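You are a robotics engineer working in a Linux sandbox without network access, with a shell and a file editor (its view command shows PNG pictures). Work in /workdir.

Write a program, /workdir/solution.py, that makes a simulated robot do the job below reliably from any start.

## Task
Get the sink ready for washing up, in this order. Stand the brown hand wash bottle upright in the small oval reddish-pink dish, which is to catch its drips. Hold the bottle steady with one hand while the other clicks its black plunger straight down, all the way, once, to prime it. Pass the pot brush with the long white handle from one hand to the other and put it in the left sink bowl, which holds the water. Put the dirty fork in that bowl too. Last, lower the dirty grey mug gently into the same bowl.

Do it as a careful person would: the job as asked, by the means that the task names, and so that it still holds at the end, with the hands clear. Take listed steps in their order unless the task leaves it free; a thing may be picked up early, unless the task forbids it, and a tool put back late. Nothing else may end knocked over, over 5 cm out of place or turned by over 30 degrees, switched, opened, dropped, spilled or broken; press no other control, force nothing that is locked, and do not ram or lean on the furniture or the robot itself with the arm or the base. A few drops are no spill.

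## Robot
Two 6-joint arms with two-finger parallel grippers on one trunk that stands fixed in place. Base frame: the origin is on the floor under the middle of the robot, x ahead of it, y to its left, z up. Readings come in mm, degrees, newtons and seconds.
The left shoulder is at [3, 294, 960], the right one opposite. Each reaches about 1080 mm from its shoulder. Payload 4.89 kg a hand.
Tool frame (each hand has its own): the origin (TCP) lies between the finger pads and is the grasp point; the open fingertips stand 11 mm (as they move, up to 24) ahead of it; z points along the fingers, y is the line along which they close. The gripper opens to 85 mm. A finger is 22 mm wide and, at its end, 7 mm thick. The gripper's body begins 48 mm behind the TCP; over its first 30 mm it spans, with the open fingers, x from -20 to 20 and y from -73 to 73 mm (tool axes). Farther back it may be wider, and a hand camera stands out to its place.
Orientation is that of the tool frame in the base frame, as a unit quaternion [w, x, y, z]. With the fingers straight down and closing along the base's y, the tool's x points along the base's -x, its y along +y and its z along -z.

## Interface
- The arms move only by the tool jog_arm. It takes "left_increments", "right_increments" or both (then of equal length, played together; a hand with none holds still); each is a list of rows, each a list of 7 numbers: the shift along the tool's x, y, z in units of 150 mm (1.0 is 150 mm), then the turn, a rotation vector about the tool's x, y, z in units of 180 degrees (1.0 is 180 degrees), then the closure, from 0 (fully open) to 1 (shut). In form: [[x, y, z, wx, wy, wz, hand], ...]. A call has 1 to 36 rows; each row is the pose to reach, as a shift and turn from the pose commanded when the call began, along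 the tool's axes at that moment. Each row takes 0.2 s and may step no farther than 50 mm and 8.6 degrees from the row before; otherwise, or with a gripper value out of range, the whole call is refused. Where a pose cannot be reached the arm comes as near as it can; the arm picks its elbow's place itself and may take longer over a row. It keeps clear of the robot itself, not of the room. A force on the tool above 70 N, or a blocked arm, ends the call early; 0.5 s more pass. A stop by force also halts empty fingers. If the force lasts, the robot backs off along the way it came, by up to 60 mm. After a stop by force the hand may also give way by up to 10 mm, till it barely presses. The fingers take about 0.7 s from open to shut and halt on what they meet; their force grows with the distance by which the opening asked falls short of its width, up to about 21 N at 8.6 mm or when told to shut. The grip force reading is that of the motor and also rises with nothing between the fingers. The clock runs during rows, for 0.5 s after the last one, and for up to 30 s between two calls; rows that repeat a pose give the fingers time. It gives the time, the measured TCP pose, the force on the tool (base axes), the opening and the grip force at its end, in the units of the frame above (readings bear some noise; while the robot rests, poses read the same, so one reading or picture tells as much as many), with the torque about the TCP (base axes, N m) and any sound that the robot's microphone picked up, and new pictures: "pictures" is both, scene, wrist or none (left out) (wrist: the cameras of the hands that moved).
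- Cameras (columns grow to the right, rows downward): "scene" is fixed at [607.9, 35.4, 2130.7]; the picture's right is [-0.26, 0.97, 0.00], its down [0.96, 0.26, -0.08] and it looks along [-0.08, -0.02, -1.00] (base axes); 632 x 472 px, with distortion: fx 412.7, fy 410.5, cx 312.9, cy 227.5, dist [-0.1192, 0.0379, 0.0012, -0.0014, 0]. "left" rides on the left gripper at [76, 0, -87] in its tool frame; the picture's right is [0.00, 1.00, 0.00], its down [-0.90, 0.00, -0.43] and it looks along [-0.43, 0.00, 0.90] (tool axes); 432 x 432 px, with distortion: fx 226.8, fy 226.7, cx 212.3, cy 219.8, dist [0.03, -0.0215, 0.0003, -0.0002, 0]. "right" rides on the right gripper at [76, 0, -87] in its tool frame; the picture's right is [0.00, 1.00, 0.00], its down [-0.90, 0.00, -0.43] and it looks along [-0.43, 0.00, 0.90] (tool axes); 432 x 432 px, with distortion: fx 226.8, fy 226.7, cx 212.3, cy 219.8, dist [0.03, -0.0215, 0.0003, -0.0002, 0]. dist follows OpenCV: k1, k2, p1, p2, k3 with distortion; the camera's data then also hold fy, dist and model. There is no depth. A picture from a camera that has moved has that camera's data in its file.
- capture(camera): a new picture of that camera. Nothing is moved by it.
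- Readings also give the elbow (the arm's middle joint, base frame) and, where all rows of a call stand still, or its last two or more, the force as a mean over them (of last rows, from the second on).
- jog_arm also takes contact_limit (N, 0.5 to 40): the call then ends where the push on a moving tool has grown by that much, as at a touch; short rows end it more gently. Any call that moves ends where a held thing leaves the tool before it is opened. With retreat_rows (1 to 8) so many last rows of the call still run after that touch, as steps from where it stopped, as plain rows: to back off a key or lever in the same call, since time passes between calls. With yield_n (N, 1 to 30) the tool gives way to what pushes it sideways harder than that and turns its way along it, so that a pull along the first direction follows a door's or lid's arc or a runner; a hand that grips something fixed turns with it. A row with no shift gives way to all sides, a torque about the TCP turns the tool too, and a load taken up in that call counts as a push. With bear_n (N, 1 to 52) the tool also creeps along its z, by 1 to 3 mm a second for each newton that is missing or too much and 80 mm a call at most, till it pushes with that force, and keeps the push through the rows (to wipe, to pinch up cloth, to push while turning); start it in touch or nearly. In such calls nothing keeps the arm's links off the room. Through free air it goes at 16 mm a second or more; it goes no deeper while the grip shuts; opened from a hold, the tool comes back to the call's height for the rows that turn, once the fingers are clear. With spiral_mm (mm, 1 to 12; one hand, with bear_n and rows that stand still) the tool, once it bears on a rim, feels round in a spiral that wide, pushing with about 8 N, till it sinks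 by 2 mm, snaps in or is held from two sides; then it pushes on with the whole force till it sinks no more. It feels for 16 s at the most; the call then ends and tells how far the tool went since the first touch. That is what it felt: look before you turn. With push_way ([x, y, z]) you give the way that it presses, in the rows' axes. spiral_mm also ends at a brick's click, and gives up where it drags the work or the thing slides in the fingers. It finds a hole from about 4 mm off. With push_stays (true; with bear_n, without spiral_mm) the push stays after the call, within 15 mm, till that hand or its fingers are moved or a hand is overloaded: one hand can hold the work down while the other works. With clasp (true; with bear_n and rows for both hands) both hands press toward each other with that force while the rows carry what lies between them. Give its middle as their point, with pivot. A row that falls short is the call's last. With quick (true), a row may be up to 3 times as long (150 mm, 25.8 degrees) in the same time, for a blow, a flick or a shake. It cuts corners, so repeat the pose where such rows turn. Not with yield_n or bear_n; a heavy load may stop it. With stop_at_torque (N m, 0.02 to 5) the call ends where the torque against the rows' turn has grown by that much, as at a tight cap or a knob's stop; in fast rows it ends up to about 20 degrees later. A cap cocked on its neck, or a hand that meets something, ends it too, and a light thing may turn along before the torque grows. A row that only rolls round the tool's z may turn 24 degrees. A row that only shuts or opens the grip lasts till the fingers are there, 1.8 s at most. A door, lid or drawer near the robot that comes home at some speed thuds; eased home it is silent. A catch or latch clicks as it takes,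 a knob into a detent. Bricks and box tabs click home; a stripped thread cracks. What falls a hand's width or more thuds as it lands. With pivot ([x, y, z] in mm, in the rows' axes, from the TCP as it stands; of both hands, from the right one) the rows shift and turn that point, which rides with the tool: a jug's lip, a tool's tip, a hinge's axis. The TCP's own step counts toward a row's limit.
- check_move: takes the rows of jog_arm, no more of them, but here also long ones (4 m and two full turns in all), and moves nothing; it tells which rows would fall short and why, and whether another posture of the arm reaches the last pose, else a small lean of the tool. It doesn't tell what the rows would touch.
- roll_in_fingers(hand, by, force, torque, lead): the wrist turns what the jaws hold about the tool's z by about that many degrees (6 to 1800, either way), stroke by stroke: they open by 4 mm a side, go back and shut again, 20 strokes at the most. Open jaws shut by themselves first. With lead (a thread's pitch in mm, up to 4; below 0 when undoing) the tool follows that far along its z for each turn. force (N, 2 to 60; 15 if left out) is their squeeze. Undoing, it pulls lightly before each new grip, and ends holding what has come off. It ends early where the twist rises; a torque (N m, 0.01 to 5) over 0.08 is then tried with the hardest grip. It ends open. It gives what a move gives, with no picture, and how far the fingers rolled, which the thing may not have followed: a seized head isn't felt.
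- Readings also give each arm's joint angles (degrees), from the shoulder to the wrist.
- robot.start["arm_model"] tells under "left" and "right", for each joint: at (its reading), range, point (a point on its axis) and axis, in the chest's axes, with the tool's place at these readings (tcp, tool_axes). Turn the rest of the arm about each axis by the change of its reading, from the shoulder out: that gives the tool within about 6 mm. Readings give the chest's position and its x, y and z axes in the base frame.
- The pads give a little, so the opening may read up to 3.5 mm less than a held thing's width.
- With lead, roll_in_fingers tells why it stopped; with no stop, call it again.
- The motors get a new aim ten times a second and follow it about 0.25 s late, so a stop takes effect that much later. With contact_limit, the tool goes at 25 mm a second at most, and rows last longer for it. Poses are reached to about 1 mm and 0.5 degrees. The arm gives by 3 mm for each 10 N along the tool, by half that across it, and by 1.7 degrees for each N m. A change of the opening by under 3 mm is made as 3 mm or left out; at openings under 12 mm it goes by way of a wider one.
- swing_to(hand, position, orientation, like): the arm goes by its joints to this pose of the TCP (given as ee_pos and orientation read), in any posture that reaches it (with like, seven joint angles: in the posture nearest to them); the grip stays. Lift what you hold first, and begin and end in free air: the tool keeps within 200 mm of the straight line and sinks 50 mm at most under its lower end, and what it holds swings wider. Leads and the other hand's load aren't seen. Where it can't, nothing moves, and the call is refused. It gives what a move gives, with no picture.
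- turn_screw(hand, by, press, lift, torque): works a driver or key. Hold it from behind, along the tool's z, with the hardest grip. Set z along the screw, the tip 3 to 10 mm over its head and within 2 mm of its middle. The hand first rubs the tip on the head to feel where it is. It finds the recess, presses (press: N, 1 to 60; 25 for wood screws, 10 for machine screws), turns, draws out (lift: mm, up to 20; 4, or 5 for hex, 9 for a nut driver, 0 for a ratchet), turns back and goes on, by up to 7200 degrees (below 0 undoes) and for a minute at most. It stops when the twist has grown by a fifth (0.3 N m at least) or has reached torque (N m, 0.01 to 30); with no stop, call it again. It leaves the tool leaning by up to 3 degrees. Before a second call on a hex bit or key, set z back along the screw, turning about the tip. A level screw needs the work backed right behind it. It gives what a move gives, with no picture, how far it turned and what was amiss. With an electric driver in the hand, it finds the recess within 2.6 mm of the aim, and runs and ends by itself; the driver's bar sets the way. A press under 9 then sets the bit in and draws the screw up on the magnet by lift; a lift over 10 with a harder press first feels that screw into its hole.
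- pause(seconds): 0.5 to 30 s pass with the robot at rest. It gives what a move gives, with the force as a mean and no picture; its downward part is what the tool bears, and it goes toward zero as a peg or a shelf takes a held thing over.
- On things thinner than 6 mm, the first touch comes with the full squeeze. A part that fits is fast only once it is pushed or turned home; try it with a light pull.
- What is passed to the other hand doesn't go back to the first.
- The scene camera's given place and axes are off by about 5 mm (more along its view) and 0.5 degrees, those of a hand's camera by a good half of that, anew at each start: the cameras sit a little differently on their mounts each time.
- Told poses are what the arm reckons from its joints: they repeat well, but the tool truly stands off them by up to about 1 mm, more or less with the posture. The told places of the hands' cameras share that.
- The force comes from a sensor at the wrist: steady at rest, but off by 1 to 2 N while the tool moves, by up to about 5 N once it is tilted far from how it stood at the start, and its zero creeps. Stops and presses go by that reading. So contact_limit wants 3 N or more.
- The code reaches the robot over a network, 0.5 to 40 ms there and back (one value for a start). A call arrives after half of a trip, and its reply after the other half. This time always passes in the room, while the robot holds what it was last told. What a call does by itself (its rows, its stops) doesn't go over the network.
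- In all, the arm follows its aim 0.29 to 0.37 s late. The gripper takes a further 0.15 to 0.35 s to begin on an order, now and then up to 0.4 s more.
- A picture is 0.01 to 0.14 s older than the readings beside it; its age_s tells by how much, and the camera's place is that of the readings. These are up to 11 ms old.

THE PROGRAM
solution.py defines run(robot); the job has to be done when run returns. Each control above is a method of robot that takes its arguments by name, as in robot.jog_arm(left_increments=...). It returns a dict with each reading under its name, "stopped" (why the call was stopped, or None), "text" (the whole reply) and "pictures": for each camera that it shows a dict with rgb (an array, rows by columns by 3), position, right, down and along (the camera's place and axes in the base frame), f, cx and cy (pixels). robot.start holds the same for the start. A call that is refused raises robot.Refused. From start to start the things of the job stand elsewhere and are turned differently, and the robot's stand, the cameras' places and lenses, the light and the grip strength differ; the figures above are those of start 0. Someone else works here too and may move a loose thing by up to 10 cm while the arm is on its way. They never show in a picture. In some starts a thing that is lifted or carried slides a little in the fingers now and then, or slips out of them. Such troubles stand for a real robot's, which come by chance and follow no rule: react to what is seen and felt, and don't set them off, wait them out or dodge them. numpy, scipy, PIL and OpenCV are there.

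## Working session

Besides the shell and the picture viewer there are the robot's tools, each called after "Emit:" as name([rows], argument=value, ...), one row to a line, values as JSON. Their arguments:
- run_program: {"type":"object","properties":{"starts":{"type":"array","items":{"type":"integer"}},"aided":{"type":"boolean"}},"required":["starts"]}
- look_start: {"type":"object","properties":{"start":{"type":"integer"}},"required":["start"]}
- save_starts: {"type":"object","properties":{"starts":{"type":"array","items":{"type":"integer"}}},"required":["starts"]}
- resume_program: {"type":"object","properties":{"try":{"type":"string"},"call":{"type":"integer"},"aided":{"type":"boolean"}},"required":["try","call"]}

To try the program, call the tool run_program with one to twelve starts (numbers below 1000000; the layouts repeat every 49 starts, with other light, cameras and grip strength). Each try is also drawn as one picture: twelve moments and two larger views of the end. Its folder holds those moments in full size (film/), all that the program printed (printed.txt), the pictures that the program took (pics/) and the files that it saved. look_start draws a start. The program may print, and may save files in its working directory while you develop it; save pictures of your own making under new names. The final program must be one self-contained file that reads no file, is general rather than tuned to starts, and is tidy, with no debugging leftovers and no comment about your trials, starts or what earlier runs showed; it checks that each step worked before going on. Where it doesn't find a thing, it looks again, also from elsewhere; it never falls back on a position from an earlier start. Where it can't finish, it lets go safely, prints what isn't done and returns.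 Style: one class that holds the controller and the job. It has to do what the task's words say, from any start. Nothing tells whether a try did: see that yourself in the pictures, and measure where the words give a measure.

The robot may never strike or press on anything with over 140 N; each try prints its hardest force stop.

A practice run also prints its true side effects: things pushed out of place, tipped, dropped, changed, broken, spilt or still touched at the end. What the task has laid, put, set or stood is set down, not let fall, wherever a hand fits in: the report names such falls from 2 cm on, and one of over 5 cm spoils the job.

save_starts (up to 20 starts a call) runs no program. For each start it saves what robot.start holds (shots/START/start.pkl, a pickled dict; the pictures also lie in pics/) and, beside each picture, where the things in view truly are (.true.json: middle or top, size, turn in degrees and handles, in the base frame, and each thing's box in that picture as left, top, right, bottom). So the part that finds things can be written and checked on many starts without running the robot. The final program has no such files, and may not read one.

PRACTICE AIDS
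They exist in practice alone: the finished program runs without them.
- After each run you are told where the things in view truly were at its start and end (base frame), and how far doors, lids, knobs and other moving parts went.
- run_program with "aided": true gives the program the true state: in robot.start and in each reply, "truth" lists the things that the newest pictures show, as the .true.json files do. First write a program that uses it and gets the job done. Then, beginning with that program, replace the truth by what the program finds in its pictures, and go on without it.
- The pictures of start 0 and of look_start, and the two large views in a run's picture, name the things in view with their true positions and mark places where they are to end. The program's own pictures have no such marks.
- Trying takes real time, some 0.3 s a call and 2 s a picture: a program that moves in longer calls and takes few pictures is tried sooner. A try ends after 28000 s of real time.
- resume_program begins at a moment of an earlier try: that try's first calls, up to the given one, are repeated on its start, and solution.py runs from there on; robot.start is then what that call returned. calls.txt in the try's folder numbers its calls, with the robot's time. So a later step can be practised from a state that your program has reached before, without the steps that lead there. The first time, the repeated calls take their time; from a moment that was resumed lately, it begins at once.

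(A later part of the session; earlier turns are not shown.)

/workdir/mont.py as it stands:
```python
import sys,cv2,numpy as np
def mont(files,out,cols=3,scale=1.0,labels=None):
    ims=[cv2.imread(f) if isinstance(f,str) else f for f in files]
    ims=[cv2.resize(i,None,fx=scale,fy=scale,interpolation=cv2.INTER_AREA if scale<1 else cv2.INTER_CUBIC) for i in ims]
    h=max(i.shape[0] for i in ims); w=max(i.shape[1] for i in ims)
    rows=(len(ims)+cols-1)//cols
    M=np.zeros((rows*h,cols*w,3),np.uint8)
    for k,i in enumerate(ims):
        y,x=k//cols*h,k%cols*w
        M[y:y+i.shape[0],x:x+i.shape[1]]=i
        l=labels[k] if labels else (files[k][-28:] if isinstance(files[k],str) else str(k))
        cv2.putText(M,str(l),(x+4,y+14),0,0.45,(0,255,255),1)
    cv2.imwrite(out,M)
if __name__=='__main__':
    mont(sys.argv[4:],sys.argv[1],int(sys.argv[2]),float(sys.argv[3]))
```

```bash
cd /workdir && sed -n 420,520p src/3_job.py; cat dev.py; cat mock.py; cat lm.py; cat geo.py; cat tab.py
```

```text
    def tail_grips(self, taker):
        """The grips with which a hand may take the brush over, and their cost up to its berth."""
        holds, awkward = handle_grips(TAIL, 0, (-15, 0, 15), (-10, -22, -34, -46))
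        return holds, awkward + [self.best_berth(taker, ("brush", np.linalg.inv(hold)))[1] for hold in holds]

    def best_meeting(self, giver, in_tool, holds, onward):
        """The cost of the best way to pass the brush on, the brush's pose for it and the taker's grip."""
        taker = OTHER[giver]
        middle = np.clip(self.in_sink_frame(np.zeros((1, 3)))[0, 1], -60, 400)
        x, y, z, yaw = grid((-190, -110), middle + np.array([-90, 0, 90]), (1000, 1110), np.arange(0, 360, 20))
        brushes = self.sink @ shift(x, y, z) @ turn("z", yaw)
        tools = brushes @ np.linalg.inv(in_tool)
        cost = self.strain(giver, tools, 15.0, ("brush", in_tool), ("brush",), self.rest_bulk(taker)) + z / 100 - 10

        def taking(i):
            partner = np.vstack([self.bulk(giver, tools[i], 15.0), carried(brushes[i], BULK["brush"][-2:])])
            return onward + sum(self.strain(taker, brushes[i] @ holds @ shift(0, 0, -back), GRIP_OPENING["brush"],
                                            None, ("brush",), partner) for back in (0, STANDOFF))

        best, total = cheapest(cost + onward.min(), lambda part: taking(part[0]).min() - onward.min())
        return (total, None, None) if best is None else (total, brushes[best], holds[np.argmin(taking(best))])

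    def pass_brush(self, giver):
        """Hand the brush over in the air. Tells whether the other hand has it."""
        taker, in_tool = OTHER[giver], self.load[giver][1]
        cost, brush, hold = self.best_meeting(giver, in_tool, *self.tail_grips(taker))
        if not np.isfinite(cost):
            raise RuntimeError("the hands cannot meet to pass the brush")
        self.set_fingers(taker, GRIP_OPENING["brush"])
        if not self.carry(giver, brush @ np.linalg.inv(in_tool)):
            return False
        for _ in range(TRIES):
            brush = self.pose(giver) @ self.load[giver][1]
            if not self.travel(taker, brush @ hold @ shift(0, 0, -STANDOFF)) or not self.holds(giver):
                return False
            self.feel(taker, brush @ hold, limit=6)
            self.set_fingers(taker, 0.0)
            self.load[taker] = "brush", np.linalg.inv(self.pose(taker)) @ brush
            if self.holds(taker):
                self.load[giver] = None
                self.set_fingers(giver, GRIP_OPENING["brush"])
                self.back_off(giver)
                self.park(giver)
                return self.holds(taker)
            del self.things["brush"]
            self.set_fingers(taker, GRIP_OPENING["brush"])
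            self.back_off(taker)
        raise RuntimeError("the other hand got no hold on the brush")

    def move_brush(self):
        takes = {hand: self.tail_grips(OTHER[hand]) for hand in HANDS}
        giver = self.fetch("brush", lambda hand, hold: self.best_meeting(hand, np.linalg.inv(hold), *takes[hand])[0])
        return bool(giver) and self.pass_brush(giver) and self.set_down(OTHER[giver])

    def put_in_bowl(self, name):
        hand = self.fetch(name)
        return bool(hand) and self.set_down(hand)

    def choose_rests(self):
        """A pose for each arm at its own side, out of the other's way."""
        for hand in HANDS:
            x, y, z = grid((250, 330), (480, 560, 640), (1280, 1380))
            tools = shift(x, SIDE[hand] * y, z) @ pointing(0, 90)
            self.rest[hand] = tools[np.argmin(self.strain(hand, tools, OPEN) + (640 - y) / 400 + z / 1000)]

    def let_go(self):
        """Lower whatever is still held onto what lies below it, open the fingers and draw back."""
        for hand in HANDS:
            if self.load[hand]:
                self.feel(hand, shift(0, 0, BOWL_FLOOR - place_of(self.pose(hand))[2]) @ self.pose(hand))
                self.release(hand)

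    def run(self):
        steps = [("stand the bottle in the dish", self.stand_bottle),
                 ("prime the pump", self.prime_pump),
                 ("pass the brush into the left bowl", self.move_brush),
                 ("put the fork into the left bowl", lambda: self.put_in_bowl("fork")),
                 ("lower the mug into the left bowl", lambda: self.put_in_bowl("mug"))]
        try:
            self.survey()
            while steps:
                if not any(steps[0][1]() for _ in range(TRIES)):
                    raise RuntimeError(f"it did not work in {TRIES} tries")
                print("Done:", steps.pop(0)[0])
            for hand in HANDS:
                self.park(hand)
        except (RuntimeError, self.robot.Refused) as trouble:
            print(f"Stopped: {trouble}.")
            print("Not done:", "; ".join(words for words, _ in steps) or "clearing the hands away")
            self.let_go()


def run(robot):
    SinkJob(robot).run()


# ======================= DEV OVERLAY =======================
import pickle as _pk, time as _tm, json as _js, sys as _sys
np.set_printoptions(precision=1, suppress=True, linewidth=200)
_NAMES={'bottle':'hand wash bottle','dish':'trinket dish','brush':'pot brush','fork':'dirty fork','mug':'dirty mug'}
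def _things(rep):
    t=rep.get('truth')
    if t is None: return {}
    return {x['name']:x for x in (t['things'] if isinstance(t,dict) else t)}
def true_pose(name,t):
    P=shift(t['centre'][0],t['centre'][1],t['foot_top_z'][0])@turn('z',t['yaw'])
    if name=='mug': P=P@shift(-19,0,0)
    if name=='brush': P=P@shift(0,-6,0); P[2,3]=t['centre'][2]-6
    return P
def _p(P): return f"{place_of(P)} yaw {heading_of(P):.0f} tilt {tilt_of(P):.0f}"
class Spy:
    def __init__(s,r): s.r=r; s.start=r.start; s.Refused=r.Refused; s.n=0; s.truth=_things(r.start); s.job=None; s.t0=_tm.time()
    def __getattr__(s,k):
        f=getattr(s.r,k)
        def g(**kw):
            rep=f(**kw); s.n+=1
            s.fresh=_things(rep); s.truth.update(s.fresh)
            if k=='jog_arm':
                for h in HANDS:
                    if h+'_increments' in kw:
                        rows=kw[h+'_increments']; o={a:b for a,b in kw.items() if 'incr' not in a}
                        fr=_sys._getframe(1); st=[]
                        while fr and len(st)<5 and fr.f_code.co_name!='run': st.append(fr.f_code.co_name); fr=fr.f_back
                        snd=[x for x in rep['text'].split('\n') if 'sound' in x.lower() or 'heard' in x.lower()]
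                        print(f"#{s.n} t{rep['t']:.1f} {h[0].upper()} {'<'.join(st[1:])} n{len(rows)} {o or ''} p{np.array(rep[h+'_ee_pos'])} F{np.array(rep[h+'_contact_force'])} M{np.round(rep[h+'_moment'],2).tolist()} w{rep[h+'_width']} g{rep[h+'_grip_force']} {rep['stopped'] or ''} {snd or ''}")
            return rep
        return g
class DevJob(SinkJob):
    def play(self,hand,poses,**o):
        ok=super().play(hand,poses,**o)
        d,a=apart(self.pose(hand),poses[-1])
        if ok and (d>3 or a>1.5): print(f'   off by {d:.1f} mm {a:.1f} deg q',self.joints(hand),'want',arm_joints(hand,poses[-1]))
        if not ok and 'contact_limit' not in o: print('   !!! NOT OK',d,a,self.reading['text'][:300].replace('\n',' | '))
        return ok
    def route(self,hand,goal,margin):
        t=_tm.process_time(); w=super().route(hand,goal,margin); t=_tm.process_time()-t
        if w is None or t>4: print(f'   route {hand} margin {margin} {"FAILED" if w is None else "ok"} {t:.1f}s')
        return w
    def best_grip(self,name,hands,onward):
        t=_tm.process_time(); h,hold=super().best_grip(name,hands,onward)
        if h:
            T=self.things[name]@hold; g=self.gaps(h,arm_joints(h,T),GRIP_OPENING[name],None,(name,'dish'),self.rest_bulk(OTHER[h])); print(f'   grip {name} {h} gaps {g[:21].min():.0f} {g[21:29].min():.0f} {g[29:].min():.0f} z{T[:3,2]*100} x{T[:3,0]*100} q{arm_joints(h,T)} onward {onward(h,hold):.1f} {_tm.process_time()-t:.1f}s')
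        return h,hold
    def best_berth(self,hand,load):
        T,c=super().best_berth(hand,load)
        if _sys._getframe(1).f_code.co_name=='set_down' and np.isfinite(c):
            B=np.linalg.inv(self.sink)@T@load[1]; q=arm_joints(hand,T); g=self.gaps(hand,q,GRIP_OPENING[load[0]],None,('dish',))
            rel=wrap(heading_of(T@load[1])-heading_of(self.things['dish']),180) if load[0]=='bottle' else heading_of(B)
            print(f'   berth {load[0]} {hand} K{place_of(B).round()} yaw {rel:.0f} tilt {tilt_of(B):.0f} cost {c:.1f} armgap {g[:21].min():.0f} q{q.round()}')
        return T,c
    def label(self,tag,name,cam,pic,extra=None):
        if MOCK: return
        _pk.dump(dict(pic=pic,truth=self.robot.fresh,all=dict(self.robot.truth),sink=self.sink,cam=cam,name=name,things=dict(self.things),load=dict(self.load),
                      tools={h:self.pose(h) for h in HANDS},width={h:self.width(h) for h in HANDS},extra=extra),open(f'lab_{self.robot.n:03d}_{tag}_{name}_{cam}.pkl','wb'))
class AidedJob(DevJob):
    def survey(self):
        b=self.robot.truth['left sink bowl']['top']; self.sink=shift(b[0],b[1],0.)
        for n,k in _NAMES.items():
            if k in self.robot.truth: self.things[n]=true_pose(n,self.robot.truth[k])
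        self.choose_rests()
    def spot(self,name,hand,tag='spot'):
        pic=self.robot.capture(camera=hand)['pictures'][hand]
        self.label(tag,name,hand,pic)
        t=self.robot.fresh.get(_NAMES[name])
        if t is None: print('   not in view',name); return False
        P=true_pose(name,t)
        if name in self.things:
            d,a=apart(P,self.things[name])
            if d>3 or a>3: print(f'   *** {name} differs by {d:.1f} mm {a:.1f} deg: {_p(self.things[name])} -> {_p(P)} tilt {t["tilt"]}')
        self.things[name]=P
        return True
    def find(self,name):
        if name not in self.things: self.robot.capture(camera='scene'); self.things[name]=true_pose(name,self.robot.truth[_NAMES[name]])
        p=apply(self.things[name],np.array([MIDDLE[name]]))[0]
        for hand in sorted(HANDS,key=lambda h:-SIDE[h]*(p[1]-(150 if name=='bottle' else 0))):
            self.park(OTHER[hand])
            if self.look_at(hand,p,300,**(dict(dips=(35,50,20)) if name=='bottle' else {})) and self.spot(name,hand,'find'): return
        raise RuntimeError('cannot see '+name)
    def peek(self,hand,tag):
        if not self.load[hand]: return
        name,inn=self.load[hand]; pic=self.robot.capture(camera=hand)['pictures'][hand]; self.label(tag,name,hand,pic)
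        t=self.robot.fresh.get(_NAMES[name])
        if t: print('   held',tag,name,'expected',_p(self.pose(hand)@inn),'true',_p(true_pose(name,t)),'tilt',t['tilt'],t['foot_top_z'])
    def travel(self,hand,goal):
        self.peek(hand,'before'); r=super().travel(hand,goal); self.peek(hand,'after'); return r
    def release(self,hand):
        self.peek(hand,'release'); super().release(hand)
    def feel(self,hand,goal,limit=4.,pace=4.):
        r=super().feel(hand,goal,limit,pace)
        if limit>20:
            print(self.reading['text']); self.robot.capture(camera=OTHER[hand]); print(self.robot.fresh.get('black hand wash pump'))
        return r
MOCK=False
def run(robot):
    job=(AidedJob if robot.start.get('truth') is not None else DevJob)(Spy(robot)); job.run()
    print('calls',job.robot.n,'real',round(_tm.time()-job.robot.t0),'cpu',round(_tm.process_time()))
import os; os.environ['OMP_NUM_THREADS']=os.environ['OPENBLAS_NUM_THREADS']='1'
import sys,pickle,time,io,contextlib,copy
exec(open('src/1_head.py').read()+open('src/2_vision.py').read()+open('src/3_job.py').read()+open('dev.py').read())
from tab import things
MOCK=True
class Refused(Exception): pass
class Mock:
    Refused=Refused
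    def __init__(s,n):
        s.start=pickle.load(open(f'shots/{n}/start.pkl','rb')); s.tr=copy.deepcopy(things(n)); s.start['truth']=list(s.tr.values()); s.rep=dict(s.start); s.t=0
        s.T={h:SinkJob.pose(type('x',(),{'reading':s.start}),h) for h in HANDS}; s.mingap=(99,None)
    def capture(s,camera):
        j=s.job
        for n,P in j.things.items():
            t=s.tr.get(_NAMES[n])
            if t is None: continue
            Q=P@(shift(19,0,0) if n=='mug' else shift(0,6,6) if n=='brush' else np.eye(4))
            t['centre']=list(Q[:3,3]); t['foot_top_z']=[P[2,3],0]; t['yaw']=heading_of(P)
        return dict(pictures={camera:None},truth=list(s.tr.values()),text='',stopped=None)
    def jog_arm(s,**kw):
        rep=dict(s.rep); rep['stopped']=None; rep['text']=''; rep['truth']=None
        fr=sys._getframe(1); st=[]
        while fr: st.append(fr.f_code.co_name); fr=fr.f_back
        for h in HANDS:
            rows=kw.get(h+'_increments')
            if rows is None: continue
            rows=np.array(rows); assert 1<=len(rows)<=36 and np.isfinite(rows).all()
            P=shift(*(rows[:,:3]*150).T); P[:,:3,:3]=Rotation.from_rotvec(rows[:,3:6]*np.pi).as_matrix(); P=s.T[h]@P
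            A=np.concatenate([[s.T[h]],P]); d,a=apart(A[:-1],A[1:])
            if d.max()>50 or a.max()>8.6: raise Refused(f'step {d.max()} {a.max()} {st}')
            q=arm_joints(h,A); 
            if not np.isfinite(q).all() or np.abs(np.diff(q,axis=0)).max()>30: print('!!! JUMP',np.abs(np.diff(q,axis=0)).max(0),st[:7])
            T=P[-1]
            if 'contact_limit' in kw and 'set_down' in st:
                nm,inn=s.job.load[h]; z={'bottle':914,'brush':764}.get(nm,750); dz=z-(T@inn)[2,3]
                if dz>0: T=shift(0,0,dz)@T; rep['stopped']='touch'
            s.T[h]=T; s.t+=0.5+(0.2*len(rows) if 'contact_limit' not in kw else max(0.2*len(rows),d.sum()/25))
            rep[h+'_ee_pos']=list(T[:3,3]); rep[h+'_orientation']=list(np.roll(Rotation.from_matrix(T[:3,:3]).as_quat(),1))
            rep[h+'_joint angles']=list(np.insert(arm_joints(h,T),2,0))
            w=85*(1-rows[-1,6])
            if w<1:
                w=rep[h+'_width'] if rep[h+'_width']<27 else 0
                if 'shut_on' in st or 'pass_brush' in st and 'set_fingers' in st:
                    f=sys._getframe(1)
                    while 'name' not in f.f_locals and f.f_code.co_name!='pass_brush': f=f.f_back
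                    w={'bottle':25,'brush':14,'fork':7,'mug':3}[f.f_locals.get('name','brush')]
            rep[h+'_width']=w
        rep['t']=s.t; s.rep=rep; return rep
def one(n,verbose=False):
    m=Mock(n); j=AidedJob(Spy(m)); m.job=j; t=time.process_time()
    if verbose: j.run(); return
    buf=io.StringIO()
    with contextlib.redirect_stdout(buf):
        try: j.run()
        except Exception as e:
            import traceback; print('Stopped: EXC',traceback.format_exc()[-600:])
    L=buf.getvalue().split('\n')
    print(n,f'sim {m.t:.0f}s calls {j.robot.n} cpu {time.process_time()-t:.0f}',' '.join(l.split()[1][0]+l.split()[2][0].upper() for l in L if l.startswith('   grip')),[l.strip() for l in L if 'Stopped' in l or 'Not done' in l or 'FAILED' in l or '!!!' in l],flush=True)
    open(f'v/mock{n}.txt','w').write(buf.getvalue())
if __name__=='__main__':
    if len(sys.argv)==2: one(int(sys.argv[1]),True)
    else:
        import multiprocessing as mp
        with mp.Pool(2) as p: list(p.imap_unordered(one,range(int(sys.argv[1]),int(sys.argv[2])) if sys.argv[1]!='l' else map(int,sys.argv[2:])))
import sys,glob,pickle,numpy as np
from mont import mont
def L(f): return pickle.load(open(f,'rb'))
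if __name__=='__main__':
    fs=[f for p in sys.argv[4:] for f in sorted(glob.glob(p))]
    mont([L(f)['pic']['rgb'][...,::-1].copy() for f in fs],sys.argv[1],int(sys.argv[2]),float(sys.argv[3]),[f.split('start')[1][:-4].replace('lab_','') for f in fs])
import json,cv2,numpy as np,pickle
class Cam:
    def __init__(s,d,rgb=None):
        s.p=np.array(d['position'],float); s.R=np.array([d['right'],d['down'],d['along']],float)
        u,_,vt=np.linalg.svd(s.R); s.R=u@vt
        s.K=np.array([[d['f'],0,d['cx']],[0,d.get('fy',d['f']),d['cy']],[0,0,1.]]); s.d=np.array(d.get('dist',np.zeros(5)),float)
        s.rgb=rgb if rgb is not None else d.get('rgb')
    def proj(s,P):
        P=np.asarray(P,float); c=(P-s.p)@s.R.T; z=np.where(c[...,2]>1,c[...,2],np.nan)
        x,y=c[...,0]/z,c[...,1]/z; r=x*x+y*y; k1,k2,p1,p2,k3=s.d
        r=np.where(r<2.6,r,np.nan)
        f=1+r*(k1+r*(k2+r*k3))
        return np.stack([s.K[0,0]*(x*f+2*p1*x*y+p2*(r+2*x*x))+s.K[0,2],s.K[1,1]*(y*f+p1*(r+2*y*y)+2*p2*x*y)+s.K[1,2]],-1)
    def ray(s,uv):
        uv=np.asarray(uv,float); n=cv2.undistortPoints(uv.reshape(-1,1,2),s.K,s.d).reshape(-1,2)
        d=np.c_[n,np.ones(len(n))]@s.R; d/=np.linalg.norm(d,axis=1,keepdims=True); return d.reshape(uv.shape[:-1]+(3,))
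    def plane(s,uv,v,ax=2):
        d=s.ray(uv); return s.p+d*((v-s.p[ax])/d[...,ax])[...,None]
    def ortho(s,o,ex,ey,w,h):
        g=np.array(o,float)+np.arange(w)[None,:,None]*np.array(ex,float)+np.arange(h)[:,None,None]*np.array(ey,float)
        uv=np.nan_to_num(s.proj(g),nan=-9).astype(np.float32)
        return cv2.remap(s.rgb,uv[...,0],uv[...,1],cv2.INTER_CUBIC)
def load(f):
    f=f[:-4] if f.endswith('.png') else f
    return Cam(json.load(open(f+'.json')),cv2.imread(f+'.png')[...,::-1].copy())
def tri(obs):
    A=np.zeros((3,3));b=np.zeros(3)
    for c,uv in obs:
        d=c.ray(uv);M=np.eye(3)-np.outer(d,d);A+=M;b+=M@c.p
    P=np.linalg.solve(A,b)
    return P,[round(float(np.linalg.norm(c.proj(P)-uv)),1) for c,uv in obs]
import json,glob,pickle,sys,numpy as np
def things(s):
    d={}
    for c in ('scene','left','right'):
        for t in json.load(open(f'shots/{s}/pics/000_{c}.true.json'))['things']: d[t['name']]=t
    return d
if __name__=='__main__':
  for n in ['hand wash bottle','black hand wash pump','trinket dish','pot brush','left sink bowl','dirty fork','dirty mug']:
    print(n)
    for s in range(40):
        t=things(s).get(n)
        print(s,{k:v for k,v in t.items() if k not in('name','box','moves','axis')} if t else None)
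```

View /workdir/start0/pics/000_scene.png

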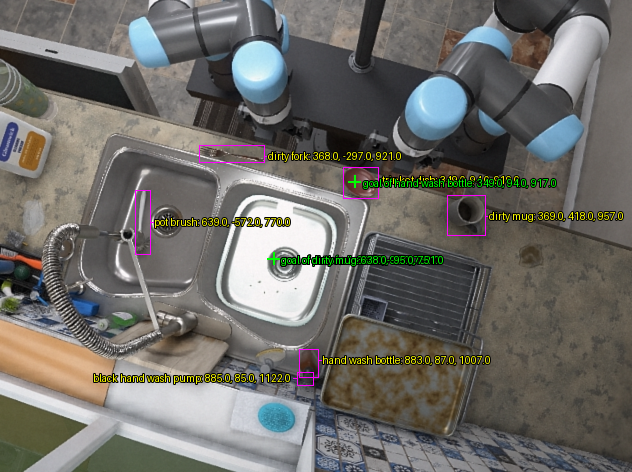

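```bash
cd /workdir && ls runs/009_start0/ | grep lab_ | tr '\n' ' ' && python3 lm.py v/a.png 6 0.6 'runs/009_start[0234]/lab_*find*' 'runs/009_start[56]/lab_*find*'
```

```text
lab_003_find_dish_left.pkl lab_006_find_bottle_right.pkl lab_009_spot_bottle_right.pkl lab_011_spot_bottle_right.pkl lab_016_before_bottle_right.pkl lab_018_after_bottle_right.pkl lab_021_release_bottle_right.pkl lab_024_spot_bottle_right.pkl lab_026_spot_bottle_right.pkl lab_028_spot_bottle_right.pkl lab_038_release_bottle_right.pkl lab_043_find_brush_right.pkl lab_046_spot_brush_right.pkl lab_048_spot_brush_right.pkl lab_054_before_brush_right.pkl lab_056_after_brush_right.pkl lab_063_before_brush_left.pkl lab_065_after_brush_left.pkl lab_068_release_brush_left.pkl lab_073_find_fork_right.pkl lab_076_spot_fork_right.pkl lab_078_spot_fork_right.pkl lab_083_before_fork_right.pkl lab_085_after_fork_right.pkl lab_088_release_fork_right.pkl lab_093_find_mug_left.pkl lab_096_spot_mug_left.pkl lab_098_spot_mug_left.pkl lab_103_before_mug_left.pkl lab_106_after_mug_left.pkl lab_109_release_mug_left.pkl 
```

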